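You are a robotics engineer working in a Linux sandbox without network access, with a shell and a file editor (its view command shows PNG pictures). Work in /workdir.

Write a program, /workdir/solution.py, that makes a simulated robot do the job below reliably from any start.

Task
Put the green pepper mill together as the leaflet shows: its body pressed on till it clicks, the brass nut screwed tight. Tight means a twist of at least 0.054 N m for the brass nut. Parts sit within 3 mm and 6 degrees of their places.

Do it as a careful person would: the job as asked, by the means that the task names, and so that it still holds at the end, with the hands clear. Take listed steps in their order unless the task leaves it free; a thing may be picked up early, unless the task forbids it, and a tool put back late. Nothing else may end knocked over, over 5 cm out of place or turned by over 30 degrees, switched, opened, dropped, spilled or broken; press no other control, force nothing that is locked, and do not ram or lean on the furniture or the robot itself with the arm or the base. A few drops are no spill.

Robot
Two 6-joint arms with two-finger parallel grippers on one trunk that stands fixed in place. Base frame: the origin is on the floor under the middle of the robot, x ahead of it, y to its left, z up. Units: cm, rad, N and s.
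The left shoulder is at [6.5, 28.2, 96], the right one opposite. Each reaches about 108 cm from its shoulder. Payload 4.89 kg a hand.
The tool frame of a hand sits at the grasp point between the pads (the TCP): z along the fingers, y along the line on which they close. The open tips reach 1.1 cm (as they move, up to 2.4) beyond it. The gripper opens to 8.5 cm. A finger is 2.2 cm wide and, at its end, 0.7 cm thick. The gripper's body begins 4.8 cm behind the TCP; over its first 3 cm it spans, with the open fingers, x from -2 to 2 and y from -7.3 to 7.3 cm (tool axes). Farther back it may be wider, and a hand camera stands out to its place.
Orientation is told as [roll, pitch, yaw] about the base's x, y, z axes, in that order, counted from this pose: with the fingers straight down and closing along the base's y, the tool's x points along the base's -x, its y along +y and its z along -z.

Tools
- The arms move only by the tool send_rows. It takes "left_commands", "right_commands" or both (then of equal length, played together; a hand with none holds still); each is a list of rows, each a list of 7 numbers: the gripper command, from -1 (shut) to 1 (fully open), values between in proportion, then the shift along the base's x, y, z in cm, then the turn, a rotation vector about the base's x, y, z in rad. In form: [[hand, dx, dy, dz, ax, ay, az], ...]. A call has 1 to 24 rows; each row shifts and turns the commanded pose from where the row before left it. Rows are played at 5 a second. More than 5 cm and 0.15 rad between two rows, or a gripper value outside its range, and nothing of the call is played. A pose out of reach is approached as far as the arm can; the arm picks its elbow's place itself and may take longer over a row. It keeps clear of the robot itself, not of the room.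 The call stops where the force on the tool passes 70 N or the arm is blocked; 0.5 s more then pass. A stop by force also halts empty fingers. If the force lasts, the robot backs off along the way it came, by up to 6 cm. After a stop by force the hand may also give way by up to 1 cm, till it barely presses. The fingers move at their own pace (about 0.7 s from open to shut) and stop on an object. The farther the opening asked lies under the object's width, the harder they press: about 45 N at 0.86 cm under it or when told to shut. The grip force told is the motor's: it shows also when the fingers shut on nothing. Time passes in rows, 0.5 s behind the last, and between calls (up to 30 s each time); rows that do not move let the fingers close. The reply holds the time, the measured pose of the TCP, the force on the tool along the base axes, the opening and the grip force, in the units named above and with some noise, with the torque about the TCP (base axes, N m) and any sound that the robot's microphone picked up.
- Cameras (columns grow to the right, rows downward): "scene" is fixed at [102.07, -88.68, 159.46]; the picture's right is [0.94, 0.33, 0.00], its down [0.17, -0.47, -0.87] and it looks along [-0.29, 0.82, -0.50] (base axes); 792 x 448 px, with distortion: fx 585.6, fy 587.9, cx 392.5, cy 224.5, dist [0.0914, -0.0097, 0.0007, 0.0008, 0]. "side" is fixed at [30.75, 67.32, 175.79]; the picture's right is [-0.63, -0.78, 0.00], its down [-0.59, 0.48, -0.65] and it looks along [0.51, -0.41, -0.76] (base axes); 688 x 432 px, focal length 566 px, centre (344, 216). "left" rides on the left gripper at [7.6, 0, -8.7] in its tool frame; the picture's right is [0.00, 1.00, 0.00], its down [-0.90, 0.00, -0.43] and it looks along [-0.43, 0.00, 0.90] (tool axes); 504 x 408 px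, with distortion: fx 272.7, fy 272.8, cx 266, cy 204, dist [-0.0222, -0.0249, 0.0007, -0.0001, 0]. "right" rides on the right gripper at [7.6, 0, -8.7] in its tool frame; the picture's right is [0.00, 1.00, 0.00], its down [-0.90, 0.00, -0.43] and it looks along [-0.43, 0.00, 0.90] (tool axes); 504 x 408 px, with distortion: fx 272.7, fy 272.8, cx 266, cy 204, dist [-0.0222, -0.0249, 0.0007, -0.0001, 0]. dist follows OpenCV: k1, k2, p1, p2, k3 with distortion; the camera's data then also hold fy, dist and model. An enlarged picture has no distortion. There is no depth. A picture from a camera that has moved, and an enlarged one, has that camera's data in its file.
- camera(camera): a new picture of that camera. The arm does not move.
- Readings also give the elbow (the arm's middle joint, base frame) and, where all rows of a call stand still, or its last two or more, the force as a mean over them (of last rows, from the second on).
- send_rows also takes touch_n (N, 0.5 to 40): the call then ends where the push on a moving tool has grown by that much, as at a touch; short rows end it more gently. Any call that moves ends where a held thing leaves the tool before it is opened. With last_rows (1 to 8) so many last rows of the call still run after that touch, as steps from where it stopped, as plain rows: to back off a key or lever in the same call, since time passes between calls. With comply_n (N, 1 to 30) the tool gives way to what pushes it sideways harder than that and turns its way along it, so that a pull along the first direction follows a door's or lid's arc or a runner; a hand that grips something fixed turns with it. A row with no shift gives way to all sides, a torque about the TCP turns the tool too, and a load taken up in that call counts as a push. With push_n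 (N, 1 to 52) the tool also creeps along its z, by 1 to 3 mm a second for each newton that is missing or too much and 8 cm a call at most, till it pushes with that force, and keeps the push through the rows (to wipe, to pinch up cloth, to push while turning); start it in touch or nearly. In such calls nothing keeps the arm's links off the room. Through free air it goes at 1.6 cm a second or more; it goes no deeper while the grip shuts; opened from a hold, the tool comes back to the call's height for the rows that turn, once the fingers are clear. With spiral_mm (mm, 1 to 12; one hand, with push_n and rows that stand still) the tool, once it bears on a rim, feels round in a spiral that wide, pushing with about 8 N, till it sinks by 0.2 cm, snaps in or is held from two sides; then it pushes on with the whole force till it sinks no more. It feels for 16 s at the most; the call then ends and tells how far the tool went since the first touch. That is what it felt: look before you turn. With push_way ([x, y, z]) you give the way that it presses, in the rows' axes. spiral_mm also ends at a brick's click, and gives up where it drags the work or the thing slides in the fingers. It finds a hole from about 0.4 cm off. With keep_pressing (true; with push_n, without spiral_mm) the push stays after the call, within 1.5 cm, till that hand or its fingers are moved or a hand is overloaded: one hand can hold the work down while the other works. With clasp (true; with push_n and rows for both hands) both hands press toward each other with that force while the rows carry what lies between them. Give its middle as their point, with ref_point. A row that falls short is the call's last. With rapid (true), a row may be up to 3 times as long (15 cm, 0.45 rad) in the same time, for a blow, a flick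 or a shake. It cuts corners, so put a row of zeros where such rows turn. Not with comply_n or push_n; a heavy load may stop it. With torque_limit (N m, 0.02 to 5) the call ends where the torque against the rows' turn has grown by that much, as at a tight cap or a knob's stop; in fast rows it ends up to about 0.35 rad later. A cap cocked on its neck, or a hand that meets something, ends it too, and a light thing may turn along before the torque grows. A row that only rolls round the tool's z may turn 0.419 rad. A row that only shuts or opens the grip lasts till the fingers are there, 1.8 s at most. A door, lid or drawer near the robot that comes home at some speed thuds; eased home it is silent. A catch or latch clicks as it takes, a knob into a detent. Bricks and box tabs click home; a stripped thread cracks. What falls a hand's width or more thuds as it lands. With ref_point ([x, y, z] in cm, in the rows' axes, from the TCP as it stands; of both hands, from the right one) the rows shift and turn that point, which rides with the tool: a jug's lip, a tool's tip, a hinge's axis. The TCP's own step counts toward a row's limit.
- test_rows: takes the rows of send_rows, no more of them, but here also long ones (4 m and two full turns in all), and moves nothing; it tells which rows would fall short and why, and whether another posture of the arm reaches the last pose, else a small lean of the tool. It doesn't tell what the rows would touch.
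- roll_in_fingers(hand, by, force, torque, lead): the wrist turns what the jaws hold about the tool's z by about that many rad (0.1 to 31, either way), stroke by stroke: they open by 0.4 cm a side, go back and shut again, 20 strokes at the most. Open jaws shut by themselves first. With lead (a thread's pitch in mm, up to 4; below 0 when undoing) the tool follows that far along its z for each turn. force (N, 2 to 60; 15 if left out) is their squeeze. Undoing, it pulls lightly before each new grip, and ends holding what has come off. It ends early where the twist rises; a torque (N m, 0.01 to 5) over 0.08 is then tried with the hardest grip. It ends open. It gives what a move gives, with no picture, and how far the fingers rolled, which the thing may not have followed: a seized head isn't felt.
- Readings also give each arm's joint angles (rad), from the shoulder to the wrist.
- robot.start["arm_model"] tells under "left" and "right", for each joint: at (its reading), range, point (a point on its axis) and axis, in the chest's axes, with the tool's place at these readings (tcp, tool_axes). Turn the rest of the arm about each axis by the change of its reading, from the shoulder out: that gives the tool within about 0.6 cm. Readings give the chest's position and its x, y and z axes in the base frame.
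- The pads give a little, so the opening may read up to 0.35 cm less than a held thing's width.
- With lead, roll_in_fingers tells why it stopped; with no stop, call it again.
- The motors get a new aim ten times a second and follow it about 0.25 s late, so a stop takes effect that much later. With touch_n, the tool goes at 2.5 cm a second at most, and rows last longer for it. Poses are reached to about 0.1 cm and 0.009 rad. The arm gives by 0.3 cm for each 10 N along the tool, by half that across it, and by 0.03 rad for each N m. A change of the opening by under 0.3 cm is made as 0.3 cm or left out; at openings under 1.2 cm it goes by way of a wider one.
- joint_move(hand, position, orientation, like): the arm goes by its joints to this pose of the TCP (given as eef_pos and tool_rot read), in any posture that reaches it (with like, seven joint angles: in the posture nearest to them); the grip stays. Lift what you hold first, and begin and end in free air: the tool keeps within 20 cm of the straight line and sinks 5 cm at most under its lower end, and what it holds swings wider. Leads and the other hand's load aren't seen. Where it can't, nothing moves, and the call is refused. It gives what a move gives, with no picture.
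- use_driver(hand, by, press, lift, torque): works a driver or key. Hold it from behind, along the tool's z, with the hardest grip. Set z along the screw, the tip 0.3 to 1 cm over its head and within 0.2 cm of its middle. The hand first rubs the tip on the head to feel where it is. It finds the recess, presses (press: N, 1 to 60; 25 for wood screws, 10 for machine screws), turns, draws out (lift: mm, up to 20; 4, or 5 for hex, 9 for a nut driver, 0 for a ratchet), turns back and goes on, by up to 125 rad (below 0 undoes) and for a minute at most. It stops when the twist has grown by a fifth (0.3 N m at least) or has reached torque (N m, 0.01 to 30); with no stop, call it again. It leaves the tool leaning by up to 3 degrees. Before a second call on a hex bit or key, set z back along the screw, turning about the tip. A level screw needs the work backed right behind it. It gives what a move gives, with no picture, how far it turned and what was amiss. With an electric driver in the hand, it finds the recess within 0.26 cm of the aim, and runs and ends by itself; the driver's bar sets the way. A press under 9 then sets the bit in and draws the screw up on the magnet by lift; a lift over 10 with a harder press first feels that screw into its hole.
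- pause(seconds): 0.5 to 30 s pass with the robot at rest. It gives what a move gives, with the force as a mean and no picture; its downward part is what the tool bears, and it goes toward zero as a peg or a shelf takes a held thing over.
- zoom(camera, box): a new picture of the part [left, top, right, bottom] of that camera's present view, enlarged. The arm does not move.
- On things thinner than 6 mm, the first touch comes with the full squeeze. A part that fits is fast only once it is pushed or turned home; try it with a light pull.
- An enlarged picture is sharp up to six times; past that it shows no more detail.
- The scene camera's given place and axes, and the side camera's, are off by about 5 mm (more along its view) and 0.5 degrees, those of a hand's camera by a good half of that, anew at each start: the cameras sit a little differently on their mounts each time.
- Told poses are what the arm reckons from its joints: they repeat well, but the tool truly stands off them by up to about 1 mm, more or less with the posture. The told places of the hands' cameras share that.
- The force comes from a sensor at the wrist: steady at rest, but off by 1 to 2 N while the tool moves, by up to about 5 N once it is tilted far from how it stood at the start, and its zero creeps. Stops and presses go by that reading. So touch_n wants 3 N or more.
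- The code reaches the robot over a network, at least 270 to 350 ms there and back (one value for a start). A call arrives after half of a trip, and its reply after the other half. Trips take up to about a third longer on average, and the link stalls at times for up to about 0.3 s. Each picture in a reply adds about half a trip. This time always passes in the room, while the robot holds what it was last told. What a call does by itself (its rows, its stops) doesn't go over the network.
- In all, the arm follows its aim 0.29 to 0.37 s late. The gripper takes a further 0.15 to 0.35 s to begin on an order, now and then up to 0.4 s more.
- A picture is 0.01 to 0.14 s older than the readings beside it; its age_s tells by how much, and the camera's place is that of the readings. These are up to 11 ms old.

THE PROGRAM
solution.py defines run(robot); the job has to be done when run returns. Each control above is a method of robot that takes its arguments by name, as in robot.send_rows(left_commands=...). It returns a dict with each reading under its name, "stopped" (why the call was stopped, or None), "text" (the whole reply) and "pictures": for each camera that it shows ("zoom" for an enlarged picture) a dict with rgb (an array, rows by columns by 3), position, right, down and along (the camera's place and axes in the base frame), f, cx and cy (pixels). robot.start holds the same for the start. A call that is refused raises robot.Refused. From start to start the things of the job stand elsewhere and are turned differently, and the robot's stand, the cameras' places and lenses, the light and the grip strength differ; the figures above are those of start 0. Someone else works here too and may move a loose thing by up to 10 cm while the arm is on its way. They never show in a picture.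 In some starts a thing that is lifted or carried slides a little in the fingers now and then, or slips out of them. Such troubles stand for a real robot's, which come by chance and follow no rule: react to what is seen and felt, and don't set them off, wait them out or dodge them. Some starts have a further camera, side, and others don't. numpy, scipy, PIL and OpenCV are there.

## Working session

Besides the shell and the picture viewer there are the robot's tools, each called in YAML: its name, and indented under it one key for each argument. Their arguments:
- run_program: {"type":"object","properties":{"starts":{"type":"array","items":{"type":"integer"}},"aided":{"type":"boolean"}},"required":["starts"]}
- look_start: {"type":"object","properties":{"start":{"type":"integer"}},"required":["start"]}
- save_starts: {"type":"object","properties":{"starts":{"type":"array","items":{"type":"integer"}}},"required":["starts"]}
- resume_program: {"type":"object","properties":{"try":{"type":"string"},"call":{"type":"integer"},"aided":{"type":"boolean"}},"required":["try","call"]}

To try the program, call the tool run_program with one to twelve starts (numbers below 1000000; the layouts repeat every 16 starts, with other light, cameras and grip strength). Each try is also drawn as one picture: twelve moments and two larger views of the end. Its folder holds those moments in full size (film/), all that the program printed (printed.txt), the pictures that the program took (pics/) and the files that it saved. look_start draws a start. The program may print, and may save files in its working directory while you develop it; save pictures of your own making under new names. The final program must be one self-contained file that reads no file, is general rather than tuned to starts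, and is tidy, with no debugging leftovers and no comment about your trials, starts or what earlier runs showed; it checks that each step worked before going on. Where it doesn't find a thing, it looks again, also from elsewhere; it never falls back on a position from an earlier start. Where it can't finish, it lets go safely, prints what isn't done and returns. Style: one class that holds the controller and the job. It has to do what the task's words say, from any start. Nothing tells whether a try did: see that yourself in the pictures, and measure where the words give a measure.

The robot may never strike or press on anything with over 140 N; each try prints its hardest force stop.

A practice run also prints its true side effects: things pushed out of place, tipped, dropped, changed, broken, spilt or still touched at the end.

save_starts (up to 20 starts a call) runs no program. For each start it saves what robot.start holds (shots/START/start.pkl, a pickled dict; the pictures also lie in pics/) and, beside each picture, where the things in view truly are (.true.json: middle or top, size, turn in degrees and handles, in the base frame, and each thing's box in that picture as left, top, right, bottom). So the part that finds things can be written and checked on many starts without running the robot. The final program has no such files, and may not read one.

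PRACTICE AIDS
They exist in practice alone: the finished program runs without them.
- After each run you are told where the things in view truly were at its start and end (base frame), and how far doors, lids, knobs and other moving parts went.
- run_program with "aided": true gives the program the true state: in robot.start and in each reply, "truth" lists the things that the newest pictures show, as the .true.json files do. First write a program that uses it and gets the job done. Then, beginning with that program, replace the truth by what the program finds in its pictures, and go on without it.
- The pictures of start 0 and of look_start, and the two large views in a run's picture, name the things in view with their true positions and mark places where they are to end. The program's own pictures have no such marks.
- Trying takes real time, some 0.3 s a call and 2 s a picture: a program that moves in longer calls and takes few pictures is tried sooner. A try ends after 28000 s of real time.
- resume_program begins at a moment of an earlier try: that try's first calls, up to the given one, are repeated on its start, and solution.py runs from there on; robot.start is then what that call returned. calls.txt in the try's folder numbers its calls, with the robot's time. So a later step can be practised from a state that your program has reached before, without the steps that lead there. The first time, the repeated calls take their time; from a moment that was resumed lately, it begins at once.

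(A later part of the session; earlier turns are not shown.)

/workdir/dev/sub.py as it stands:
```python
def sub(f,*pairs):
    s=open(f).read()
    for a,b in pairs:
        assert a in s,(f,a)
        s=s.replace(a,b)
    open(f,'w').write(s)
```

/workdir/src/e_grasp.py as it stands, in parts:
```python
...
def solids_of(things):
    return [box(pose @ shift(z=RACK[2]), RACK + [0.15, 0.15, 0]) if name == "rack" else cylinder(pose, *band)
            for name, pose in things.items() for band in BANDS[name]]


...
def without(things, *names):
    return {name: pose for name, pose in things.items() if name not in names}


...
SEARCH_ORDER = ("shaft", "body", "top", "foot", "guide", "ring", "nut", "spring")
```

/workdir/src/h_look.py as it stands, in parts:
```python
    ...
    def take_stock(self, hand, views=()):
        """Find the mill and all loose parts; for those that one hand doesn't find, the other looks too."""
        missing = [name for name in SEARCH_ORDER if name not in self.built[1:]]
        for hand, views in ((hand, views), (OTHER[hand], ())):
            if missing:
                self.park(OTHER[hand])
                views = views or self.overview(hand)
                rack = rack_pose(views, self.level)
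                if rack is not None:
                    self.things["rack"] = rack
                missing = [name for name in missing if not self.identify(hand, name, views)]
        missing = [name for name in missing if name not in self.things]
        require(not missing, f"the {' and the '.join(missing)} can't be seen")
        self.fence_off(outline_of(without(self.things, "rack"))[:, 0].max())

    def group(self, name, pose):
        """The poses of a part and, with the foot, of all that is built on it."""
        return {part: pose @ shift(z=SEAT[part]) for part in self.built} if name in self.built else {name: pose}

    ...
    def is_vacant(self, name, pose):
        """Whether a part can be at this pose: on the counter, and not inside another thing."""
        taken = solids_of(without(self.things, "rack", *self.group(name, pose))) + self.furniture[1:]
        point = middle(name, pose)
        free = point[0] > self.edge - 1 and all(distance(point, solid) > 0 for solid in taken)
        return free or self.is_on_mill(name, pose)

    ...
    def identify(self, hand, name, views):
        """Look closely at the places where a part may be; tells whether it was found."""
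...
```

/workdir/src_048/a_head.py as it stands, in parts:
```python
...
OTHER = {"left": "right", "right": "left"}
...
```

```bash
cd /workdir; cat src/f_job.py src/g_move.py
```

```text
class MillAssembler:
    """Controls both arms and builds the mill. A step that fails raises RuntimeError and is tried anew."""

    def __init__(self, robot):
        self.robot, self.reading = robot, robot.start
        self.asked = dict.fromkeys(SIDE, FULL_OPENING)
        self.bias = dict.fromkeys(SIDE, np.zeros(3))
        self.camera_error = dict.fromkeys(SIDE, np.eye(4))
        self.height_error = dict.fromkeys(SIDE, 0.0)
        self.mount = {hand: inverted(camera_pose(robot.start["pictures"][hand])) @ self.tool(hand) for hand in SIDE}
        self.counter_tones = {}
        self.level, self.edge, self.free_counter = STANDARD_COUNTER, None, None
        self.counter, self.furniture = [], []
        self.things, self.built, self.planned_risk, self.daring = {}, [], 0.0, 1.0
        self.held, self.imprint = {}, None
        self.approaches = {key: [] for key in itertools.product(SIDE, SEAT)}

    # ------------------------------------------------------------ planning

    def slack(self):
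        """How much wider than a part the fingers open."""
        return SLACK / self.daring ** 0.5

    def risk(self, hand, joints, opening, things, snug=None, load=(), other=None):
        """How close postures come to anything. With snug, the hand may near the counter and those things closely."""
        risks = barrier(joint_room(joints))
        reachable = risks < 4 * RISKY
        points, radii = arm_spheres(hand, joints[reachable], opening, load)
        groups = [(self.counter, 1 if snug is None else 4), (self.furniture, 1)]
        groups += [(solids_of({name: pose}), 4 if name in (snug or ()) else 1) for name, pose in things.items()]
        total = barrier(2 + nearest_gap(points[:, BULKY], radii[BULKY], points[:, LOWER_ARM], radii[LOWER_ARM]))
        for solids, weight in groups:
            if solids:
                gaps = np.min([distance(points, solid) - radii for solid in solids], 0)
                gaps[:, ARM.stop:] *= max(weight, self.daring)
                total += barrier(gaps.min(1))
        if load:
            total += np.clip(self.edge + 3 - points[:, -len(load[0]):, 0].mean(1), 0, 2)
        if other is not None:
            total += barrier(nearest_gap(points, radii, *other))
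        risks[reachable] += total
        return np.where(reachable, risks, barrier(0.0))

    def visit_risk(self, hand, name, places, holds, rise, things, snug=()):
        """The risk of taking up or setting down a part, for each of its places or of the tool's poses on it."""
        tools, width = places @ holds, width_in(name, holds.reshape(-1, 4, 4)[0])
        backed = np.array([shift(z=-way) for way in (0, BACK_OFF / 2, BACK_OFF)])
        raised = np.array([shift(z=way) for way in np.linspace(0, rise, 2 + int(rise / 7))])
        risks = np.zeros(len(tools))
        for poses, opening in ((tools[:, None] @ backed, width + self.slack()), (raised @ tools[:, None], width)):
            alive = risks < RISKY
            joints = joints_for(SIDE[hand], poses[alive])
            jumps = abs(np.diff(joints, axis=1)).max((1, 2), initial=0) > 1.5
            found = self.risk(hand, joints, opening, without(things, name), snug).max(1) + RISKY * jumps
            risks[alive] = np.maximum(risks[alive], found)
        return risks

    def travel(self, hand, tools):
        """How far an arm has to move to each of these tool poses."""
        return length((joints_for(SIDE[hand], tools) - joints_for(SIDE[hand], self.tool(hand))) * JOINT_LEVER)

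    def best_pickup(self, hand, name, hold, things):
        """(risk, tool in the part's frame) for the best way round to take a part with this grasp."""
        holds = turn("z", AZIMUTHS[::6] if name == "shaft" else AZIMUTHS) @ hold
        tools = things[name] @ holds
        sight = np.linspace(self.eye(hand, tools), things[name][:3, 3] + 0.3 * UP, 20)
        hidden = np.any([distance(sight, solid).min(0) < 0 for solid in solids_of(without(things, name))], 0)
        stretched = np.minimum(barrier(joint_room(joints_for(SIDE[hand], shift(z=10) @ tools))), 3.0)
        tried = sum(tools[:, :3, 2] @ way > 0.9 for way in self.approaches[hand, name])
        rise, snug = (rise_at_mill(name), self.built) if self.is_on_mill(name, things[name]) else (4.0, ())
        risks = self.visit_risk(hand, name, things[name], holds, rise, things, snug)
        risks += 2.0 * hidden + stretched + 1.5 * tried
        return risks.min(), holds[risks.argmin()]

    def best_placing(self, hand, name, hold, goal, things, on_mill):
        """(risk, part's pose) for the best way round to set down a part at a goal."""
        poses = goal @ turn("z", AZIMUTHS)
        if not on_mill:
            outline = mapped(poses, outline_of({name: np.eye(4)}))
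            gaps = [distance(outline, solid) for solid in solids_of(apart_from(things, name, goal)) + self.furniture]
            risks = barrier(np.min([*gaps, outline[..., 0] - self.edge], axis=(0, 2)))
            risks += self.visit_risk(hand, name, shift(z=0.3) @ poses, hold, 4.0, things)
        else:
            stack = list(SEAT)[:list(SEAT).index(name)]
            risks = self.visit_risk(hand, name, shift(z=0.3) @ poses, hold, rise_at_mill(name), things, stack)
            if name == "top":
                risks = ndimage.maximum_filter1d(risks, 7, mode="wrap")
        if hand in self.held:
            risks += 0.004 * self.travel(hand, poses @ hold)
        return risks.min(), poses[risks.argmin()]

    def best_way(self, name, things, goal, on_mill=True):
        """(risk, hand, tool in the part's frame) for the best way to bring a part to a goal in one go."""
        best = (RISKY, None, None)
        for rank, hold in enumerate(grasps(name)):
            for hand in SIDE:
                if 0.4 * rank < best[0]:
                    risk, turned = self.best_pickup(hand, name, hold, things)
                    risk += 0.4 * rank
                    if risk < best[0]:
                        risk += self.best_placing(hand, name, turned, goal, things, on_mill)[0]
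                        best = min(best, (risk, hand, turned), key=first)
        return best

    def best_press(self, site, things):
        """(risk, hand, its pose) for pressing on the body's rim at a site."""
        best, others = (RISKY, None, None), without(things, "foot", "shaft", "ring", "spring", "body")
        for tilt, hand in itertools.product((0, 15, 28), SIDE):
            poses = site @ shift(z=SEAT["body"]) @ turn("z", AZIMUTHS) @ corner_grasp("body", tilt, HEIGHT["body"])
            joints = joints_for(SIDE[hand], np.array([poses, shift(z=PRESS_RISE) @ poses]))
            risks = self.risk(hand, joints, PRESS_OPENING, others).max(0) + 0.08 * tilt
            risks += 0.004 * self.travel(hand, poses)
            best = min(best, (risks.min(), hand, poses[risks.argmin()]), key=first)
        return best

    def best_pair(self, site, things):
        """(risk, turning hand, its pose, the other hand's pose) for tightening the nut at a site."""
        best = (RISKY, None, None, None)
        over = site @ shift(z=SEAT["nut"]) @ turn("z", AZIMUTHS) @ grasps("nut")[0]
        for hand in SIDE:
            joints = joints_for(SIDE[hand], over)
            postures = np.array([joints, joints_for(SIDE[hand], shift(z=NUT_RISE) @ over)])
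            turning = np.median(self.risk(hand, postures, WIDTH["nut"] + SLACK, without(things, "nut"), SEAT).max(0))
            points, radii = arm_spheres(hand, joints[::3], WIDTH["nut"] + SLACK)
            swept = points[:, :BULKY.stop].reshape(-1, 3), np.tile(radii[:BULKY.stop], len(points))
            for tilt in (85, 75) if turning < best[0] else ():
                holds = site @ shift(z=SEAT["top"]) @ turn("z", AZIMUTHS) @ grasp("top", tilt, 2.2, 0.9)
                poses = holds[:, None] @ np.array([shift(z=-way) for way in (0, BACK_OFF)])
                risks = self.risk(OTHER[hand], joints_for(-SIDE[hand], poses), FULL_OPENING - 1, without(things, "top"),
                                  SEAT, other=swept).max(1) + turning + 0.03 * (85 - tilt)
                best = min(best, (risks.min(), hand, over[abs(joints[:, 5]).argmin()], holds[risks.argmin()]),
                           key=first)
        return best

    def free_spots(self, name, things, count):
        """Points on the bare counter with room for a part, the roomiest and handiest first."""
        grid = level_grid(MAP_X, MAP_Y, self.level)
        others = solids_of(without(things, name)) + self.furniture
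        room = np.min([self.free_counter - 1, *(distance(grid + UP, solid) for solid in others)], 0)
        scores = np.minimum(room, 8) - 0.15 * np.hypot(np.maximum(grid[..., 0] - 68, 0) * 2, grid[..., 1])
        scores[room < RADIUS[name] + 1.2] = -np.inf
        spots = []
        while len(spots) < count and np.isfinite(scores.max()):
            spots.append(grid[np.unravel_index(scores.argmax(), scores.shape)])
            scores[length(grid - spots[-1]) < 5] = -np.inf
        return spots

    def resting_places(self, name, things, lying):
        """Poses for a part on free spots: standing, or else lying in various directions."""
        poses = [rest for rest in rests(name) if abs(lean(rest) - 90 * lying) < 25][:1]
        return [shift(*spot) @ turn("z", yaw) @ pose for spot in self.free_spots(name, things, 6) for pose in poses
                for yaw in (AZIMUTHS[::3] if lying else [0.0])]

    def pickups(self, name, things):
        """(risk, tool in the part's frame, hand) for every way to take a part up, the safest first."""
        ways = [(*self.best_pickup(hand, name, hold, things), hand) for hold in all_grasps(name) for hand in SIDE]
        return sorted(((risk + 4 * (width_in(name, hold) != WIDTH[name]), hold, hand) for risk, hold, hand in ways),
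                      key=first)

    def moves(self, name, things, lying):
        """(risk, hand, tool in the part's frame, goal) for each place a part can be moved to, the safest first."""
        pickups, moves = self.pickups(name, things), []
        for goal in self.resting_places(name, things, lying):
            best = (RISKY, None, None, goal)
            for risk, hold, hand in pickups:
                if risk + 2 < best[0]:
                    placing = self.best_placing(hand, name, hold, goal, things, False)[0]
                    best = min(best, (risk + placing, hand, hold, goal), key=first)
            moves.append(best)
        return sorted((move for move in moves if move[1]), key=first)

    def onward_risk(self, name, things, standing_first):
        """The risk of bringing a part to its seat, in one go or after standing it up elsewhere."""
        if not standing_first:
            return self.best_way(name, things, things["foot"] @ shift(z=SEAT[name]))[0]
        return min((risk / 2 + self.onward_risk(name, {**things, name: goal}, False)
                    for risk, _, _, goal in self.moves(name, things, False)[:3]), default=RISKY)

    def site_risk(self, site):
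        """The summed risk of finishing the mill with its foot at this pose."""
        things, total = {**self.things, **self.group("foot", site)}, 0.0
        for name in (name for name in ORDER if name not in self.built):
            goal = site @ shift(z=SEAT[name])
            risk = self.best_way(name, things, goal)[0]
            if risk >= RISKY:
                risk = 6 + min(self.best_placing(hand, name, grasps(name)[0], goal, things, True)[0] for hand in SIDE)
            things[name], total = goal, total + risk
            if name == "body":
                total += self.best_press(site, things)[0]
        return total + 2 * self.best_pair(site, things)[0]

    def best_shift(self, name, handle):
        """(risk, hand, tool over the site, new site) for carrying the mill by its handle to where it frees a part."""
        best, loose = (np.inf, None, None, None), without(self.things, *self.built)
        holds = np.concatenate([shift(z=SEAT[handle]) @ turn("z", AZIMUTHS) @ hold for hold in grasps(handle)])
        for site in (shift(*spot) for spot in self.free_spots("foot", loose, 24)):
            way = shift(z=MILL_LIFT) @ straight(self.site(), site, 2.0)
            gap = min(distance(mapped(way, outline_of({"foot": np.eye(4)})), solid).min() for solid in solids_of(loose))
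            if gap < 0.6 or len(way) < 3 or self.pickups(name, {**loose, **self.group("foot", site)})[0][0] > RISKY / 2:
                continue
            onward = self.site_risk(site) + 0.3 * len(way)
            for hand in SIDE:
                risks = np.max([self.visit_risk(hand, handle, stop, holds, 0.5, {**loose, **self.group("foot", stop)},
                                                self.built) for stop in (self.site(), *way, site)], 0)
                if risks.min() < RISKY:
                    best = min(best, (risks.min() + onward, hand, holds[risks.argmin()], site), key=first)
        return best

    def travel_risk(self, hand, joints):
        """The risk of postures for an arm as it is now, with its load, and with the other arm where it is."""
        other, (name, held) = OTHER[hand], self.held.get(hand, (None, None))
        return self.risk(hand, joints, self.opening(hand), without(self.things, name),
                         load=[spheres_of(name, held)] if name else (),
                         other=arm_spheres(other, joints_for(SIDE[other], self.tool(other)), self.opening(other)))

    def route(self, hand, goal):
        """Postures between which straight joint moves bring the tool to a pose without touching anything."""
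        ends = joints_for(SIDE[hand], np.array([self.tool(hand), goal]))
        risks = self.travel_risk(hand, ends)
        require(risks[1] < 8 * RISKY, f"the {hand} arm can't go there")
        limit = max(4.0, 1.05 * risks.max())
        path = self.cheapest_path(hand, np.vstack([ends, detours(hand, ends)]), limit)
        if path is None:
            ways = np.array([self.way_out(hand, end) for end in ends])
            path = self.cheapest_path(hand, np.vstack([ends, *ways, detours(hand, ways[:, -1])]), 2 * limit)
        require(path is not None, f"there is no free way for the {hand} arm")
        return path

    def way_out(self, hand, joints):
        """Postures that lead from a cramped one, step by step, to where there is more room."""
        random, way = np.random.default_rng(0), [joints]
        for _ in range(12):
            trials = way[-1] + 3 * unit(random.normal(size=(120, 6))) / JOINT_LEVER
            way.append(trials[self.travel_risk(hand, trials).argmin()])
        return way[1:]

    def cheapest_path(self, hand, nodes, limit):
        """The best way from the first posture to the second, by way of the others, within a limit of risk; or None."""
        nodes = nodes[self.travel_risk(hand, nodes) <= limit]
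        spans = length((nodes[:, None] - nodes) * JOINT_LEVER)
        costs, known = spans + 12.0, set()
        while True:
            totals, before = dijkstra(costs, indices=0, return_predecessors=True)
            if np.isinf(totals[1]):
                return None
            path = [1]
            while path[0]:
                path.insert(0, before[path[0]])
            fresh = set(zip(path, path[1:])) - known
            if not fresh:
                return nodes[path]
            for a, b in fresh:
                risks = self.travel_risk(hand, np.linspace(nodes[a], nodes[b], 3 + int(spans[a, b] / 1.2)))
                costs[a, b] = 12 + spans[a, b] * (1 + 1.5 * risks.mean()) if risks.max() <= limit else np.inf
            known |= fresh

    # -------------------------------------------------------------- moving

    def act(self, control, **arguments):
        """Use a control of the robot, keep its readings, and notice when a part has left the fingers."""
        self.reading = reply = getattr(self.robot, control)(**arguments)
        require("blocked" not in str(reply["stopped"]), "an arm was blocked")
        if self.held and ("left the tool" in str(reply["stopped"]) or any(map(self.feels_empty, self.held))):
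            self.reading = self.robot.pause(seconds=1.0)
        for hand, (name, held) in list(self.held.items()):
            if self.feels_empty(hand):
                del self.held[hand]
                self.things.pop(name, None)
                if self.is_on_mill(name, self.tool(hand) @ held):
                    self.things[name] = self.seat(name)
                raise RuntimeError(f"the {name} slipped out of the fingers")
        return reply

    def feels_empty(self, hand):
        return self.reading[hand + "_grip_force"] < 4 or self.opening(hand) < 0.4 * WIDTH[self.held[hand][0]]

    def tool(self, hand):
        pose = shift(*(self.reading[hand + "_eef_pos"] + self.bias[hand]))
        pose[:3, :3] = Rotation.from_euler("xyz", self.reading[hand + "_tool_rot"]).as_matrix()
        return pose @ DOWNWARD

    def opening(self, hand):
        return round(float(self.reading[hand + "_opening"]), 1)

    def send(self, hand, steps, **limits):
        """Play steps (shift and turn) with the grip as it is; tells whether they ran to their end."""
        rows = [[2 * self.asked[hand] / FULL_OPENING - 1, *map(float, step)] for step in steps]
        return not any(self.act("send_rows", **{hand + "_commands": rows[k:k + 24]}, **limits)["stopped"]
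                       for k in range(0, len(rows), 24))

    def follow(self, hand, poses, **limits):
        steps = np.hstack([np.diff(poses[:, :3, 3], axis=0), rotation_between(poses[:-1], poses[1:])])
        return self.send(hand, steps, **limits)

    def slide(self, hand, goal, step=1.5, **limits):
        """Move the tool straight to a pose; tells whether it got there."""
        return self.follow(hand, straight(self.tool(hand), goal, step), **limits)

    def go(self, hand, goal):
        """Move the tool to a pose, round whatever is in the way."""
        postures, step = self.route(hand, goal), CARRY_STEP if hand in self.held else FREE_STEP
        for start, end in zip(postures, postures[1:]):
            for count in itertools.count(2):
                poses = arm_at(SIDE[hand], np.linspace(start, end, count))[0]
                if (length(np.diff(poses[:, :3, 3], axis=0)).max() < step
                        and length(rotation_between(poses[:-1], poses[1:])).max() < 0.13):
                    break
            require(self.follow(hand, poses), f"the {hand} arm was stopped on its way")

    def carry(self, hand, goal):
        """Bring the held part to a pose: slowly, low, well inside the counter's edge and not over other parts."""
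        name, held = self.held[hand]
        best, tool = (np.inf, None), goal @ inverted(held)
        others = np.array([middle(*item)[:2] for item in without(self.things, name, *self.built[1:]).items()])
        for poses in level_ways(self.tool(hand), tool):
            joints = joints_for(SIDE[hand], poses)
            risks = self.travel_risk(hand, joints)
            if risks.max() <= max(4.0, 1.05 * risks[[0, -1]].max()) < 8 * RISKY and abs(np.diff(joints.T)).max() < 0.4:
                places = (poses @ held)[:, :3, 3]
                crowding = np.exp(-(length(places[:, None, :2] - others) / (RADIUS[name] + 2)) ** 2).sum(1)
                harm = (places[:, 2] - self.level) * (1 + 10 / np.maximum(places[:, 0] - self.edge, 2) + 4 * crowding)
                best = min(best, ((harm + 25 * risks).sum(), poses), key=first)
        if best[1] is None:
            self.go(hand, tool)
        else:
            require(self.follow(hand, best[1]), f"the {hand} arm was stopped on its way")

    def set_opening(self, hand, width):
        if abs(width - self.asked[hand]) > 0.01:
            self.asked[hand] = min(width, FULL_OPENING)
            self.send(hand, np.zeros((1, 6)))

    def park(self, hand):
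        if length(self.tool(hand)[:3, 3] - HOME[hand][:3, 3]) > 3:
            self.go(hand, HOME[hand])
```

```bash
cd /workdir; cat src/i_steps.py; cat dev/addon.py; cat dev/last.sh dev/opt.py build.sh
```

```text
    # ------------------------------------------------------------ handling

    def approach(self, hand, name, tool):
        require(self.slide(hand, tool, 0.5, touch_n=6), f"the hand met something on its way to the {name}")

    def grip(self, hand, name, width, gently=False):
        self.set_opening(hand, width - SQUEEZE if gently else 0.0)
        excess = self.opening(hand) - width
        require(-0.45 < excess < (0.9 if name == "body" else 0.45) and self.reading[hand + "_grip_force"] > 8,
                f"the fingers didn't get the {name}")

    def pick(self, hand, name, hold):
        """Take a loose part with the tool at hold in the part's frame, and lift it."""
        self.approaches[hand, name].append((self.things[name] @ hold)[:3, 2])
        self.park(OTHER[hand])
        self.set_opening(hand, width_in(name, hold) + self.slack())
        ready, views, gone = hold @ shift(z=-BACK_OFF), [], f"the {name} isn't where it was"
        self.go_to_see(hand, {name: self.things[name]}, self.things[name] @ ready, (18, 24), self.things[name] @ hold)
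        require(self.track(hand, name, views, 0.6), gone)
        self.go(hand, self.things[name] @ ready)
        require(self.track(hand, name, views, 0.3), gone)
        self.slide(hand, self.things[name] @ ready)
        self.approach(hand, name, self.things[name] @ hold)
        require(self.track(hand, name, views, 0.1), gone)
        self.slide(hand, self.things[name] @ hold)
        self.grip(hand, name, width_in(name, hold), gently=name in ("spring", "guide", "top", "nut"))
        held = inverted(self.tool(hand)) @ self.things[name]
        self.held[hand] = name, shift(y=-middle(name, held)[1]) @ held
        self.learn_hold(hand)
        self.lift(hand)

    def lift(self, hand):
        """Raise the held part clear of the counter or of the mill."""
        name, held = self.held[hand]
        pose = self.tool(hand) @ held
        clear = self.level + (SEAT[name] + rise_at_mill(name) if self.is_on_mill(name, pose) else 4)
        self.slide(hand, shift(z=max((grounded(name, pose, clear) - pose)[2, 3], 0)) @ self.tool(hand))

    def lower(self, hand, goal, stages):
        """Lower the held part to a pose, in stages (height, step), until it touches; gives how far above it stopped."""
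        def move(height, step):
            return self.slide(hand, shift(z=height) @ goal @ inverted(self.held[hand][1]), step, touch_n=4)

        for count, stage in enumerate(stage for stage in stages if stage[0] < self.height_over(hand, goal) - 0.2):
            if not count or stage == stages[-1]:
                self.check_hold(hand)
                move(self.height_over(hand, goal), 0.2)
            if not move(*stage):
                break
        return self.height_over(hand, goal)

    def height_over(self, hand, goal):
        return (self.tool(hand) @ self.held[hand][1])[2, 3] - goal[2, 3]

    def feel_for_hole(self, hand, goal):
        """Press the held part lightly down the hole's chamfer, or else feel round for it; gives the height left."""
        for search in ({}, {"spiral_mm": 4 if self.held[hand][0] == "shaft" else 2}):
            if 0.3 < self.height_over(hand, goal) < 1.5:
                self.send(hand, np.zeros((8, 6)), push_n=7, push_way=[0, 0, -1], **search)
        return max(self.height_over(hand, goal), 0.0)

    def release(self, hand):
        """Open the fingers and draw the hand back."""
        name, held = self.held.pop(hand)
        self.things[name] = self.tool(hand) @ held
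        self.set_opening(hand, self.opening(hand) + self.slack())
        self.slide(hand, self.tool(hand) @ shift(z=-BACK_OFF))

    def put_down(self, hand, goal):
        """Set the held part on the counter."""
        self.check_hold(hand)
        name, held = self.held[hand]
        risk, above = self.best_placing(hand, name, inverted(held), shift(z=0.7) @ goal, self.things, False)
        require(risk < RISKY, f"the {name} can't be set down there")
        goal = shift(z=-0.7) @ above
        self.carry(hand, shift(z=4) @ goal)
        short = self.lower(hand, goal, [(1.5, 0.5), (-1.0, 0.12)])
        if name == "shaft" and short > 0 and not is_lying(goal):
            short = self.feel_for_hole(hand, goal)
        allowed = {"shaft": 0.45, "spring": SPRING_SLIDE}.get(name, 0.95)
        require(abs(short) < allowed, f"the {name} didn't come to rest where it should")
        self.release(hand)
        self.things[name] = goal
        require(self.track(hand, name, [], 0.3), f"the {name} didn't stay where it was put")

    def put_on(self, hand):
        """Lower the held part to its seat on the mill."""
        self.check_hold(hand)
        name, held = self.held[hand]
        risk, seat = self.best_placing(hand, name, inverted(held), self.seat(name), self.things, True)
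        require(risk < RISKY, f"the {name} can't be put on as it is held")
        yaw, rise = heading(seat), rise_at_mill(name)

        def goal(ahead=0.0, aside=0.0, twist=0.0):
            return self.site() @ turn("z", yaw) @ shift(ahead, aside, SEAT[name]) @ turn("z", twist)

        self.carry(hand, shift(z=rise) @ goal())
        if not self.sees_mill(hand):
            self.locate_mill(hand, self.tool(hand))
            require(name != "shaft" or not self.stands_badly(), "the foot stands badly now")
            self.carry(hand, shift(z=rise) @ goal())
        stages = [(rise, 0.5), (rise - 2, 0.5), (max(rise - 5, 1.5), 0.15), (1.5, 0.5), (-0.35, 0.12)]
        for offset in TWISTS if name == "top" else NUDGES:
            short, allowed = self.lower(hand, goal(*offset), stages), SPRING_SLIDE if name == "spring" else 0.3
            if name in ("shaft", "ring", "body", "guide") and short > allowed:
                short, allowed = self.feel_for_hole(hand, goal()), 0.18
            require(short > -0.28, f"there is no seat under the {name}")
            require(short < 3.2, f"the {name} doesn't go onto the shaft")
            if short < allowed:
                return self.release(hand)
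            self.slide(hand, shift(z=max(0.5, 1.5 - short)) @ self.tool(hand))
        raise RuntimeError(f"the {name} stays {short:.1f} cm above its seat")

    def is_seated(self, hand, name):
        """Look whether a part that was let go on the mill sits in its place; it counts as built if so."""
        seat = self.site() @ turn("z", heading(self.things[name])) @ shift(z=SEAT[name])
        view = self.look(hand, outline_of({name: seat}))
        pose, support = self.fit_part(name, seat, [view], 0.1, tipping=0.02 if name == "shaft" else 0.06)
        if support < 0.65 * SURE[name] or lean(pose) > 5 or length(middle(name, pose) - middle(name, seat)) > 0.4:
            return False
        self.built.append(name)
        if name == "shaft":
            self.things["foot"] = seat @ shift(z=-SEAT[name])
        self.things[name] = self.seat(name)
        return True

    # ------------------------------------------------------------- the job

    def place_foot(self):
        """Leave the foot where it stands if the mill can be built there, or else move it to a better site."""
        stands = lean(self.things["foot"]) < 5 and self.things["foot"][2, 3] < self.level + 0.6
        best = (self.site_risk(self.site()) - 3 if stands else np.inf, None, None, None)
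        for spot in self.free_spots("foot", self.things, 16):
            risk, hand, hold = self.best_way("foot", self.things, shift(*spot), on_mill=False)
            if hand:
                best = min(best, (risk + self.site_risk(shift(*spot)), hand, hold, shift(*spot)), key=first)
        _, hand, hold, site = best
        require(hand or stands, "no hand can get at the foot")
        if hand:
            self.pick(hand, "foot", hold)
            self.put_down(hand, site)
        self.built, self.planned_risk = ["foot"], self.site_risk(self.site())

    def stands_badly(self):
        return self.site_risk(self.site()) > self.planned_risk + 10

    def make_way(self, name):
        """Move or turn a part, or else a neighbour of it or of the mill, so that it can be brought to its seat.

        Where there is no such move, narrower gaps round the hand are allowed for this step; then the mill gives way.
        """
        def remoteness(part):
            return min(length(middle(part, self.things[part]) - middle(other, self.things[other])) + handicap
                       for other, handicap in ((name, 0), ("foot", 3)))

        neighbours = sorted(without(self.things, "rack", name, *self.built), key=remoteness)[:3]
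        choices = [(name, False), (name, True), *((part, False) for part in neighbours)]
        moves = functools.lru_cache(lambda part, lying: self.moves(part, self.things, lying))
        best = (np.inf,)
        for rank, (twice, (part, lying)) in enumerate(itertools.product((False, True), choices)):
            for risk, hand, hold, goal in moves(part, lying) if best[0] > RISKY else ():
                if risk + rank + 6 < best[0]:
                    onward = self.onward_risk(name, {**self.things, part: goal}, twice)
                    if onward < RISKY:
                        best = min(best, (risk + rank + onward, part, hand, hold, goal), key=first)
        if best[1:]:
            _, part, hand, hold, goal = best
            self.pick(hand, part, hold)
            self.put_down(hand, goal)
        elif self.daring < MOST_DARING:
            self.daring = MOST_DARING
        else:
            self.shift_mill(name)

    def shift_mill(self, name):
        """Carry the mill, as far as it is built, out of the way of a part."""
        handle = "body" if "body" in self.built else "foot"
        _, hand, hold, site = self.best_shift(name, handle)
        require(hand, f"no hand can get at the {name}")
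        self.seize(hand, handle, hold)
        start = self.site() @ hold
        if self.slide(hand, shift(z=MILL_LIFT) @ start, 0.4):
            self.slide(hand, shift(z=MILL_LIFT) @ site @ hold, 0.5, touch_n=6)
        travel = shift(*(self.tool(hand) - start)[:2, 3])
        self.slide(hand, shift(z=0.6) @ travel @ start, 0.4, touch_n=4)
        self.slide(hand, shift(z=-0.5) @ travel @ start, 0.12, touch_n=4)
        self.things.update(self.group("foot", travel @ self.things["foot"]))
        self.let_go(hand)
        self.locate_mill(hand, self.tool(hand))

    def seize(self, hand, name, hold):
        """Grip a part of the mill, with the tool at hold over its site."""
        self.park(OTHER[hand])
        self.set_opening(hand, WIDTH[name] + self.slack() + 0.45 * (name == "top"))
        self.locate_mill(hand, self.site() @ hold @ shift(z=-BACK_OFF))
        self.go(hand, self.site() @ hold @ shift(z=-BACK_OFF))
        self.approach(hand, name, self.site() @ hold)
        self.grip(hand, name, WIDTH[name])

    def add(self, name):
        """Bring a part to its seat on the mill."""
        if self.is_on_mill(name, self.things[name]):
            hand = max(SIDE, key=lambda hand: self.tool(hand)[0, 3])
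            self.locate_mill(hand, self.tool(hand))
            if self.is_seated(hand, name):
                return
        elif name == "shaft" and self.stands_badly():
            self.place_foot()
        for moves_left in (5, 4, 3, 2, 1, 0):
            _, hand, hold = self.best_way(name, self.things, self.seat(name))
            if hand:
                break
            require(moves_left, f"the {name} can't be brought to the mill")
            self.make_way(name)
        seat = self.best_placing(hand, name, hold, self.seat(name), self.things, True)[1]
        self.park(OTHER[hand])
        self.locate_mill(hand, shift(z=rise_at_mill(name)) @ seat @ hold)
        require(length((self.seat(name) - seat)[:3, 3]) < 2, "the mill has been moved")
        self.pick(hand, name, hold)
        try:
            self.put_on(hand)
        except RuntimeError as trouble:
            if hand not in self.held or name == "spring":
                raise
            print(f"Trouble: {trouble}.")
            self.lift(hand)
            self.locate_mill(hand, self.tool(hand))
            self.put_on(hand)
        require(self.is_seated(hand, name), f"the {name} doesn't sit right")

    def press_body(self):
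        """Press on the body's rim with two fingertips until it clicks."""
        site = self.site()
        _, hand, pose = self.best_press(site, self.things)
        require(hand, "no hand can press the body")
        self.park(OTHER[hand])
        self.set_opening(hand, PRESS_OPENING)
        self.locate_mill(hand, shift(z=PRESS_RISE) @ pose)
        pose = self.site() @ inverted(site) @ pose
        self.go(hand, shift(z=PRESS_RISE) @ pose)
        self.slide(hand, shift(z=0.7) @ pose, 0.5, touch_n=5)
        self.slide(hand, shift(z=-0.5) @ pose, 0.12, touch_n=4)
        on_rim = -0.45 < self.tool(hand)[2, 3] - pose[2, 3] < 0.6
        clicked = on_rim and any(self.push(hand, force) for force in (32, 42))
        self.slide(hand, shift(z=PRESS_RISE) @ pose)
        require(clicked, "the body didn't click")

    def push(self, hand, force):
        self.send(hand, np.zeros((12, 6)), push_n=force, push_way=[0, 0, -1])
        return "snap" in self.reading["text"]

    def tighten(self):
        """Hold the top with one hand and screw the nut down with the other."""
        if not self.best_pair(self.site(), self.things)[1]:
            self.shift_mill("nut")
        site = self.site()
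        _, hand, over, hold = self.best_pair(site, self.things)
        require(hand, "the two hands can't both reach the mill")
        over, hold, holder = shift(z=-SEAT["nut"]) @ inverted(site) @ over, inverted(site) @ hold, OTHER[hand]
        self.seize(holder, "top", hold)
        self.set_opening(hand, WIDTH["nut"] + SLACK)
        self.screw_nut(hand, over)
        self.let_go(holder)

    def find_nut(self, hand, over, heights):
        """Measure the nut's place from these heights over it, with the fingers open."""
        views, nut = [], self.things["nut"]
        for height in heights:
            self.slide(hand, shift(*nut[:3, 3] + height * UP) @ over, 0.5, touch_n=5)
            views.append(self.look(hand, outline_of({"nut": nut})))
            nut, _ = fit(turned_shape(("nut", 0.0)), nut, views, (0.2, 0.2, 0.25, 0, 0, 0))
        self.things["nut"] = nut

    def screw_nut(self, hand, over):
        """Run the nut down, feel that it is tight, and turn the shaft back to the middle of its play in the top."""
        self.go(hand, shift(*self.things["nut"][:3, 3] + NUT_RISE * UP) @ over)
        self.find_nut(hand, over, (NUT_RISE, 0.3))
        self.slide(hand, shift(*self.things["nut"][:3, 3]) @ over)
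        rolls = (self.act("roll_in_fingers", hand=hand, by=31.0, force=15, torque=0.08, lead=PITCH) for _ in range(6))
        require(any("twist" in str(roll["stopped"]) for roll in rolls), "the nut turns without getting tight")
        self.grip(hand, "nut", WIDTH["nut"])
        slack = self.twist(hand, 0.0)
        torques = (self.twist(hand, -0.06) - slack for _ in range(12))
        torque = next((torque for torque in torques if torque > 0.1), None)
        require(torque, "the nut doesn't feel tight")
        self.twist(hand, GRIP_GIVE * min(torque, 0.16) + SQUARE_PLAY)
        self.set_opening(hand, WIDTH["nut"] + SLACK)
        before = self.things["nut"][2, 3]
        self.things["nut"] = shift(z=-NUT_TRAVEL) @ self.things["nut"]
        self.find_nut(hand, over, (0.3, NUT_RISE))
        require(self.things["nut"][2, 3] < max(before, self.things["foot"][2, 3] + SEAT["nut"] + 0.1) - NUT_TRAVEL / 2,
                "the nut hasn't come down")

    def twist(self, hand, angle):
        """Turn the tool about the vertical; gives the torque on it after that."""
        count = 1 + int(abs(angle) / 0.1)
        self.send(hand, [[0, 0, 0, 0, 0, angle / count]] * count + [[0] * 6] * 4)
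        return self.reading[hand + "_torque"][2]

    def let_go(self, hand):
        """Open the fingers a little, and draw the hand back."""
        self.set_opening(hand, self.opening(hand) + self.slack())
        self.slide(hand, self.tool(hand) @ shift(z=-BACK_OFF), 1.0)

    def put_away(self, hand):
        """Set the held part down: back where it was, or else on a free spot."""
        self.lift(hand)
        self.check_hold(hand)
        name, held = self.held[hand]
        places = [(5.0 * lying, goal) for lying in (False, True)
                  for goal in self.resting_places(name, self.things, lying)]
        if name in self.things and not self.is_on_mill(name, self.things[name]):
            places.append((0.0, self.things[name]))
        costs = [cost + self.best_placing(hand, name, inverted(held), shift(z=0.7) @ goal, self.things, False)[0]
                 for cost, goal in places]
        for k in np.argsort(costs)[:3]:
            try:
                return self.put_down(hand, places[k][1])
            except RuntimeError:
                if hand not in self.held:
                    return
                self.lift(hand)
        self.leave(hand)

    def leave(self, hand):
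        """Lower the held part right where it is until it rests on something, and let go of it."""
        name = self.held[hand][0]
        self.slide(hand, shift(z=self.level - self.tool(hand)[2, 3]) @ self.tool(hand), 0.5, touch_n=4)
        self.release(hand)
        if not self.is_on_mill(name, self.things[name]):
            self.things[name] = grounded(name, self.things[name], self.level)

    def clear_hands(self):
        """Set down what is held, and take both hands away."""
        for hand in sorted(SIDE, key=lambda hand: -self.tool(hand)[2, 3]):
            if hand in self.held:
                self.put_away(hand)
            elif self.tool(hand)[2, 3] < self.level + SHAFT_TIP + 4:
                self.let_go(hand)
        for hand in SIDE:
            self.park(hand)

    def attempt(self, step, *arguments):
        """Do a step; if it fails, clear the hands, find everything anew and try again."""
        for count in range(ATTEMPTS):
            try:
                if count:
                    self.clear_hands()
                    self.daring = MOST_DARING if count > 2 else self.daring
                    if step not in (self.map_counter, self.clear_hands):
                        self.take_stock("right" if count % 2 else "left")
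                return step(*arguments)
            except Exception as trouble:
                print(f"Trouble: {trouble}.")
        raise RuntimeError("no attempt is left")

    def assemble(self):
        steps = [("find the parts", self.map_counter), ("place the foot", self.place_foot)]
        for name in ORDER:
            steps.append((f"put on the {name}", self.add, name))
            if name == "body":
                steps.append(("press the body home", self.press_body))
        steps.append(("tighten the nut", self.tighten))
        try:
            while steps:
                self.attempt(*steps[0][1:])
                steps, self.daring = steps[1:], 1.0
        except RuntimeError:
            print("Not done: " + ", ".join(step[0] for step in steps) + ".")
        try:
            self.attempt(self.clear_hands)
        except RuntimeError:
            print("Not done: take the hands away.")


def run(robot):
    MillAssembler(robot).assemble()

# ---- development add-on
import pickle, time, traceback, sys, base64
OPT={}
#OPT
np.set_printoptions(precision=2, suppress=True, linewidth=200)
TRUE_NAME={'mill foot':'foot','mill shaft':'shaft','grinding ring':'ring','mill spring':'spring','green mill body':'body','shaft guide':'guide','green mill top':'top','brass nut':'nut','shaft rack':'rack'}
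LOG=[]; TRUTH={}; FITS=[]
DBG=open('dbg.txt','w')
def P(*a): print(*a,file=DBG,flush=True)
_print=print
def print(*a,**k):
    _print(*a,**k)
    if sys.exc_info()[0] not in (None,RuntimeError): _print(traceback.format_exc()[-900:],file=DBG,flush=True); _print('BUG')
    if not k: _print(*a,file=DBG,flush=True)
_fit=fit
def fit(shape,pose,views,spread,pivot=None,hiders=()):
    out=_fit(shape,pose,views,spread,pivot,hiders)
    FITS.append(out[1])
    v=views[-1]
    if 'idx' in v:
        pts=shown_edges(shape,out[0],v,hiders)[0]; c,r,_=project(v,pts)
        e=LOG[v['idx']]
        if out[1]>=e.get('support',-1)-.0: e['support']=out[1]; e['edge']=np.c_[c,r].astype(np.float32)
    return out
_fc=fit_coils
def fit_coils(*a):
    out=_fc(*a); FITS.append(out[1]); return out
class Spy:
    def __init__(s,robot): s._r=robot; s.start=robot.start; s.Refused=robot.Refused; s.n=0
    def __getattr__(s,k):
        f=getattr(s._r,k)
        def g(**a):
            r=f(**a); s.n+=1
            tr=r.get('truth')
            if tr:
                for t in (tr['things'] if isinstance(tr,dict) else tr):
                    if t['name'] in TRUE_NAME: TRUTH[TRUE_NAME[t['name']]]=dict(t,n=s.n)
            if k=='roll_in_fingers': P('      rolled',r['text'].split('fingers rolled:')[-1][:24].replace('\n',' '),r[a['hand']+'_eef_pos'])
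            if 'heard' in r['text']: P('      heard',r['text'].split('heard')[1][:60].split('\n')[0])
            if r.get('stopped') and 'as much as was asked' not in r['stopped']: P('      stopped',k,r['stopped'][:150])
            return r
        return g
class Dev(MillAssembler):
    tag=''
    def T(s): return f"[{s.robot.n}|{s.reading['t']:.0f}]"
    def err(s,name,pose=None):
        t=TRUTH.get(name)
        if not t: return ''
        pose=s.things.get(name) if pose is None else pose
        if pose is None: return f"true {t['centre']}"
        return f"err{middle(name,pose)-t['centre']} lean {lean(pose):.0f}/{t.get('tilt')}"+('' if t['n']==s.robot.n else ' (old)')
    def look(s,hand,things=None,margin=.8):
        v=super().look(hand,things,margin); v['idx']=len(LOG)
        LOG.append(dict({k:v[k] for k in ('f','cx','cy','told','pose','tool','opening','counter tones')},jpg=cv2.imencode('.png',v['rgb'])[1],hand=hand,n=s.robot.n,tag=traceback.extract_stack()[-2].name.replace('picture_of_',''),truth=dict(TRUTH),things=dict(s.things),held=dict(s.held),built=list(s.built)))
        return v
    def identify(s,hand,name,views):
        del FITS[:]; n=len(LOG); ok=super().identify(hand,name,views)
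        P(s.T(),'identify',name,ok,f'#{n}+{len(LOG)-n}',np.sort(FITS)[::-1][:3],s.err(name)); return ok
    def examine_propped(s,hand,name,poses,views):
        t=time.time(); r=super().examine_propped(hand,name,poses,views); P('    PROPPED',name,f'#{len(LOG)-1} {r[0]:.2f}',middle(name,r[1]),s.err(name,r[1]),f'{time.time()-t:.0f}s'); return r
    def track(s,hand,name,views,reach):
        del FITS[:]
        try: return super().track(hand,name,views,reach)
        finally: P('    track',name,f'#{len(LOG)-1}',np.array(FITS),s.err(name))
    def check_hold(s,hand):
        del FITS[:]; b=s.held[hand][1]; r=super().check_hold(hand); n,a=s.held[hand]
        P('    hold',f'#{len(LOG)-1}',np.array(FITS),'SLID' if length(middle(n,a)-middle(n,b))>.06 or length(rotation_between(a,b))>.02 else '',middle(n,a)-middle(n,b),f'{np.degrees(length(rotation_between(a,b))):.1f}',s.err(n,s.tool(hand)@a)); return r
    def pick(s,hand,name,hold):
        t=s.things[name]@hold
        P(s.T(),'pick',name,hand,f'tilt {180-lean(hold):.0f} world {180-lean(t):.0f}',t[:3,3]); super().pick(hand,name,hold); P('    opening',s.reading[hand+'_opening'],s.reading[hand+'_grip_force'])
    def lower(s,hand,goal,careful):
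        r=super().lower(hand,goal,careful); P('  ',s.T(),f'lowered, short {r:.2f}',s.reading[hand+'_wrist_force'],goal[:3,3]); return r
    def feel_for_hole(s,hand,goal):
        n=s.robot.n; r=super().feel_for_hole(hand,goal); n==s.robot.n or P('  ',s.T(),f'felt, short {r:.2f}',s.reading[hand+'_wrist_force']); return r
    def twist(s,hand,a):
        r=super().twist(hand,a); P('    twist',a,s.reading[hand+'_torque']); return r
    def find_hold(s,hand):
        del FITS[:]; b=s.held[hand][1]; r=super().find_hold(hand); n,a=s.held[hand]
        P('    FINDHOLD',f'#{len(LOG)-2}',np.array(FITS),middle(n,a)-middle(n,b),f'{np.degrees(length(rotation_between(a,b))):.1f}',s.err(n,s.tool(hand)@a)); return r
    def find_nut(s,hand,over,h):
        del FITS[:]; super().find_nut(hand,over,h); P('    nut',np.array(FITS),s.things['nut'][:3,3]-s.things['foot'][:3,3],s.err('nut'))
    def place_foot(s):
        super().place_foot(); P('    site',s.things['foot'][:3,3],f'risk {s.planned_risk:.1f} edge {s.edge}')
    def put_on(s,hand):
        name=s.held[hand][0]; drop=OPT.get('drop',{}).pop(name,None)
        if drop:
            spot=s.free_spots(name,s.things,1)[0]; held=s.held[hand][1]; best=None
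            for az in AZIMUTHS:
              for az2 in AZIMUTHS[::2]:
                pose=turn('z',az)@turn('y',np.radians(drop[0]))@turn('z',az2); pose=shift(*spot+drop[1]*UP-middle(name,pose))@pose
                t=pose@inverted(held); j=joints_for(SIDE[hand],t[None]); c=s.travel_risk(hand,j)[0]+.003*length((j[0]-joints_for(SIDE[hand],s.tool(hand)))*JOINT_LEVER)
                if best is None or c<best[0]: best=(c,t)
            s.go(hand,best[1]); del s.held[hand]; s.things.pop(name); s.set_opening(hand,WIDTH[name]+2.5); s.act('pause',seconds=2)
            raise RuntimeError('TEST DROP')
        return super().put_on(hand)
    def locate_mill(s,hand,near):
        super().locate_mill(hand,near); o=OPT.get('offset',{}).get(s.held.get(hand,[0])[0])
        if o is not None: s.things['foot']=shift(*o)@s.things['foot']
    def sees_mill(s,hand):
        for h in (hand,):
            del FITS[:]; r=super().sees_mill(h); P('    SEES','own' if h==hand else 'idle',s.held[hand][0],r,f'#{len(LOG)-1}',np.array(FITS),f'vis {s.visibility(h,s.tool(h),s.mill()):.2f}')
            if r: ok=True
        return 'ok' in locals()
    def follow(s,hand,poses,**k):
        s.path=poses; return super().follow(hand,poses,**k)
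    def carry(s,hand,goal):
        n=s.robot.n; s.went=False; a=s.tool(hand); super().carry(hand,goal); P('    carry','FALLBACK' if s.went else '',len(s.path),'rows; from',a[:3,3],'z',s.path[::4,2,3].round()-90)
    def go(s,hand,goal):
        s.went=True; return super().go(hand,goal)
    def act(s,control,**a):
        held=dict(s.held)
        try: return super().act(control,**a)
        except RuntimeError as e:
            if 'slipped' in str(e):
                for h,(n,p) in held.items(): P('    SLIP',n,(s.tool(h)@p)[:3,3],f'lean {lean(s.tool(h)@p):.0f} edge {s.edge}',s.reading[h+'_opening'],s.reading[h+'_grip_force'])
            raise
    def is_seated(s,hand,name):
        del FITS[:]; r=super().is_seated(hand,name); P('  ',s.T(),'seated',name,r,f'#{len(LOG)-1}',np.array(FITS),s.err(name)); return r
    def attempt(s,step,*a):
        s.steps=getattr(s,'steps',0)+1
        if s.steps<=OPT.get('skip',0) or s.steps in OPT.get('omit',()): return
        if s.steps>OPT.get('last',99): raise KeyboardInterrupt
        P(s.T(),'==',step.__name__,*a); r=super().attempt(step,*a)
        pickle.dump({k:v for k,v in s.__dict__.items() if k not in('robot','reading','imprint')},open(f'state{s.robot.n}.pkl','wb')); return r
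def run(robot):
    spy=Spy(robot)
    if 'state' in OPT:
        state,pics=pickle.loads(base64.b64decode(OPT['state'])); spy.start=dict(robot.start,pictures={h:dict(p,rgb=np.zeros((408,504,3))) for h,p in pics.items()})
    elif 'left' not in robot.start['pictures']:
        rs={h:spy.camera(camera=h) for h in SIDE}; spy.start=dict(spy.pause(seconds=.5),pictures={h:rs[h]['pictures'][h] for h in SIDE})
    job=Dev(spy)
    if 'known' in OPT or 'built' in OPT: job.asked={h:job.opening(h) for h in SIDE}
    if 'drops' in OPT: OPT['drop']=OPT['drops'][int(robot.start['pictures']['left']['rgb'].sum())%len(OPT['drops'])]; P('DROPS',OPT['drop'])
    if 'state' in OPT: job.__dict__.update(state); job.steps=0; spy.n=OPT['n']
    if 'built' in OPT: job.built=list(OPT['built'])
    for k,(x,y) in OPT.get('known',{}).items(): job.things[k]=shift(x,y,90)
    if 'onmill' in OPT: job.things[OPT['onmill']]=job.seat(OPT['onmill']); job.clear_hands(); job.take_stock('right')
    try: job.assemble()
    except KeyboardInterrupt: pass
    except Exception: P(traceback.format_exc()); _print('CRASH')
    finally: pickle.dump(LOG,open('log.pkl','wb'))
#!/bin/bash
# last.sh START [n]: short log of the newest run of that start
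r=$(ls -d /workdir/runs/*_start$1 | tail -1); echo ${r##*/}
grep -v "identify .* True.*lean 0/0\|track\|twist\|rolled\|nut \[\|SEES\|hold #.* 0\.[0-9] err" $r/dbg.txt | sed 's/  */ /g; s/\[ /[/g; s/ \]/]/g' | cut -c1-130 | head -${2:-40}
# opt.py "dict(...)" [RUN N]: dev build with options, resuming from runs/RUN/stateN.pkl
import sys,subprocess,pickle,base64,glob,json,numpy as np
subprocess.run(['/workdir/build.sh','dev']); o=eval(sys.argv[1])
if len(sys.argv)>2:
    r,n=sys.argv[2],int(sys.argv[3]); S=pickle.load(open(f'/workdir/runs/{r}/state{n}.pkl','rb'))
    ns=sorted(int(f.split('state')[1][:-4]) for f in glob.glob(f'/workdir/runs/{r}/state*.pkl'))
    pics={h:json.load(open(f'/workdir/runs/{r}/pics/000_{h}.json')) for h in('left','right')}
    o.update(skip=o.get('skip',S.get('steps',ns.index(n)+1)),n=n,state=base64.b64encode(pickle.dumps((S,pics))).decode())
    if 'more' in o: o['last']=o['skip']+o['more']
s=open('/workdir/solution.py').read(); open('/workdir/solution.py','w').write(s.replace('#OPT','OPT='+repr(o)))
#!/bin/bash
cd /workdir; cat src/[a-z]_*.py > solution.py
[ "$1" = dev ] && cat dev/addon.py >> solution.py
python -c "import ast;ast.parse(open('/workdir/solution.py').read())" && wc -l solution.py
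```

```bash
cd /workdir; cat dev/sub.py; python - <<'E'
import sys; sys.path.insert(0,'dev')
from sub import sub
sub('src/h_look.py',
('''        missing = [name for name in SEARCH_ORDER if name not in self.built[1:]]
        for hand, views in ((hand, views), (OTHER[hand], ())):
            if missing:
''','''        self.unseen = [name for name in SEARCH_ORDER if name not in self.built[1:]]
        for hand, views in ((hand, views), (OTHER[hand], ())):
            if self.unseen:
'''),
('''                missing = [name for name in missing if not self.identify(hand, name, views)]
        missing = [name for name in missing if name not in self.things]
''','''                for name in list(self.unseen):
                    if self.identify(hand, name, views):
                        self.unseen.remove(name)
        missing = [name for name in self.unseen if name not in self.things]
'''),
('''        """Whether a part can be at this pose: on the counter, and not inside another thing."""
        taken = solids_of(without(self.things, "rack", *self.group(name, pose))) + self.furniture[1:]
''','''        """Whether a part can be at this pose: on the counter, and not inside another thing that was seen."""
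        taken = solids_of(without(self.things, "rack", *self.unseen, *self.group(name, pose))) + self.furniture[1:]
'''))
sub('src/f_job.py',
('''        self.things, self.built, self.planned_risk, self.daring = {}, [], 0.0, 1.0
''','''        self.things, self.built, self.unseen = {}, [], []
        self.planned_risk, self.daring = 0.0, 1.0
'''))
E
python dev/opt.py "dict(known={'guide':(74.6,2.0)},last=3)"
```

```text
def sub(f,*pairs):
    s=open(f).read()
    for a,b in pairs:
        assert a in s,(f,a)
        s=s.replace(a,b)
    open(f,'w').write(s)
2151 solution.py
```

resume_program:
  try: "048_start206"
  call: 186
  aided: true

```text
start 206: the program ran to its end; ended at 678 s after 139 calls; force stops 0; side effects: none; picture: runs/053_start206/film.png
truly, at the start (base frame, cm): mill foot middle [85.7, 5.9, 91.3], turned -87.0 degrees; mill shaft middle [86.0, -5.0, 99.7], turned -64.0 degrees; grinding ring middle [73.5, -10.5, 90.9], turned 54.0 degrees; mill spring middle [79.5, -14.3, 91.2], turned 60.0 degrees; shaft guide middle [74.6, 2.0, 91.3], turned -92.0 degrees; green mill top middle [76.1, 16.8, 92.2], turned -19.0 degrees; green mill body middle [85.1, 16.5, 92.7], turned 83.0 degrees; brass nut middle [78.8, 10.5, 90.8], turned 86.0 degrees; leaflet middle [81.0, 44.6, 103.3], turned -94.0 degrees; dish cloth middle [81.7, -33.2, 90.1], its own corners [[69.6, -20.8, 90.3], [69.1, -44.5, 90.1], [93.0, -45.1, 90.1], [93.5, -21.4, 90.1]], 100% lying open; shaft rack middle [86.0, -5.0, 90.9], turned -64.0 degrees
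truly, at the end (base frame, cm): mill foot middle [72.7, -4.0, 91.3], turned -79.0 degrees; mill shaft middle [72.6, -4.0, 99.6], turned -61.0 degrees; grinding ring middle [73.5, -10.5, 90.9], turned 54.0 degrees; mill spring middle [79.5, -14.3, 91.2], turned 60.0 degrees; shaft guide middle [74.8, 3.9, 91.3], turned -90.0 degrees; green mill top middle [76.1, 16.8, 92.2], turned -19.0 degrees; green mill body middle [85.1, 16.5, 92.7], turned 83.0 degrees; brass nut middle [78.8, 10.5, 90.8], turned 86.0 degrees; shaft rack middle [86.0, -5.0, 90.9], turned -64.0 degrees; dish cloth middle [81.7, -33.2, 90.1], its own corners [[69.6, -20.8, 90.3], [69.1, -44.5, 90.1], [93.0, -45.1, 90.1], [93.5, -21.4, 90.1]], 100% lying open
truly, parts that move: salt mill nut turns from 0 (shut) to 180 (open) degrees: 0 at the start, 0 to 0 on the way, 0 at the end; salt mill head turns from 0 (shut) to 360 (open) degrees: 0 at the start, 0 to 0 on the way, 0 at the end; kitchen scale tare button slides from 0 (shut) to 2 (open) mm: -0 at the start, -0 to -0 on the way, -0 at the end
Trouble: the foot slipped out of the fingers.
```

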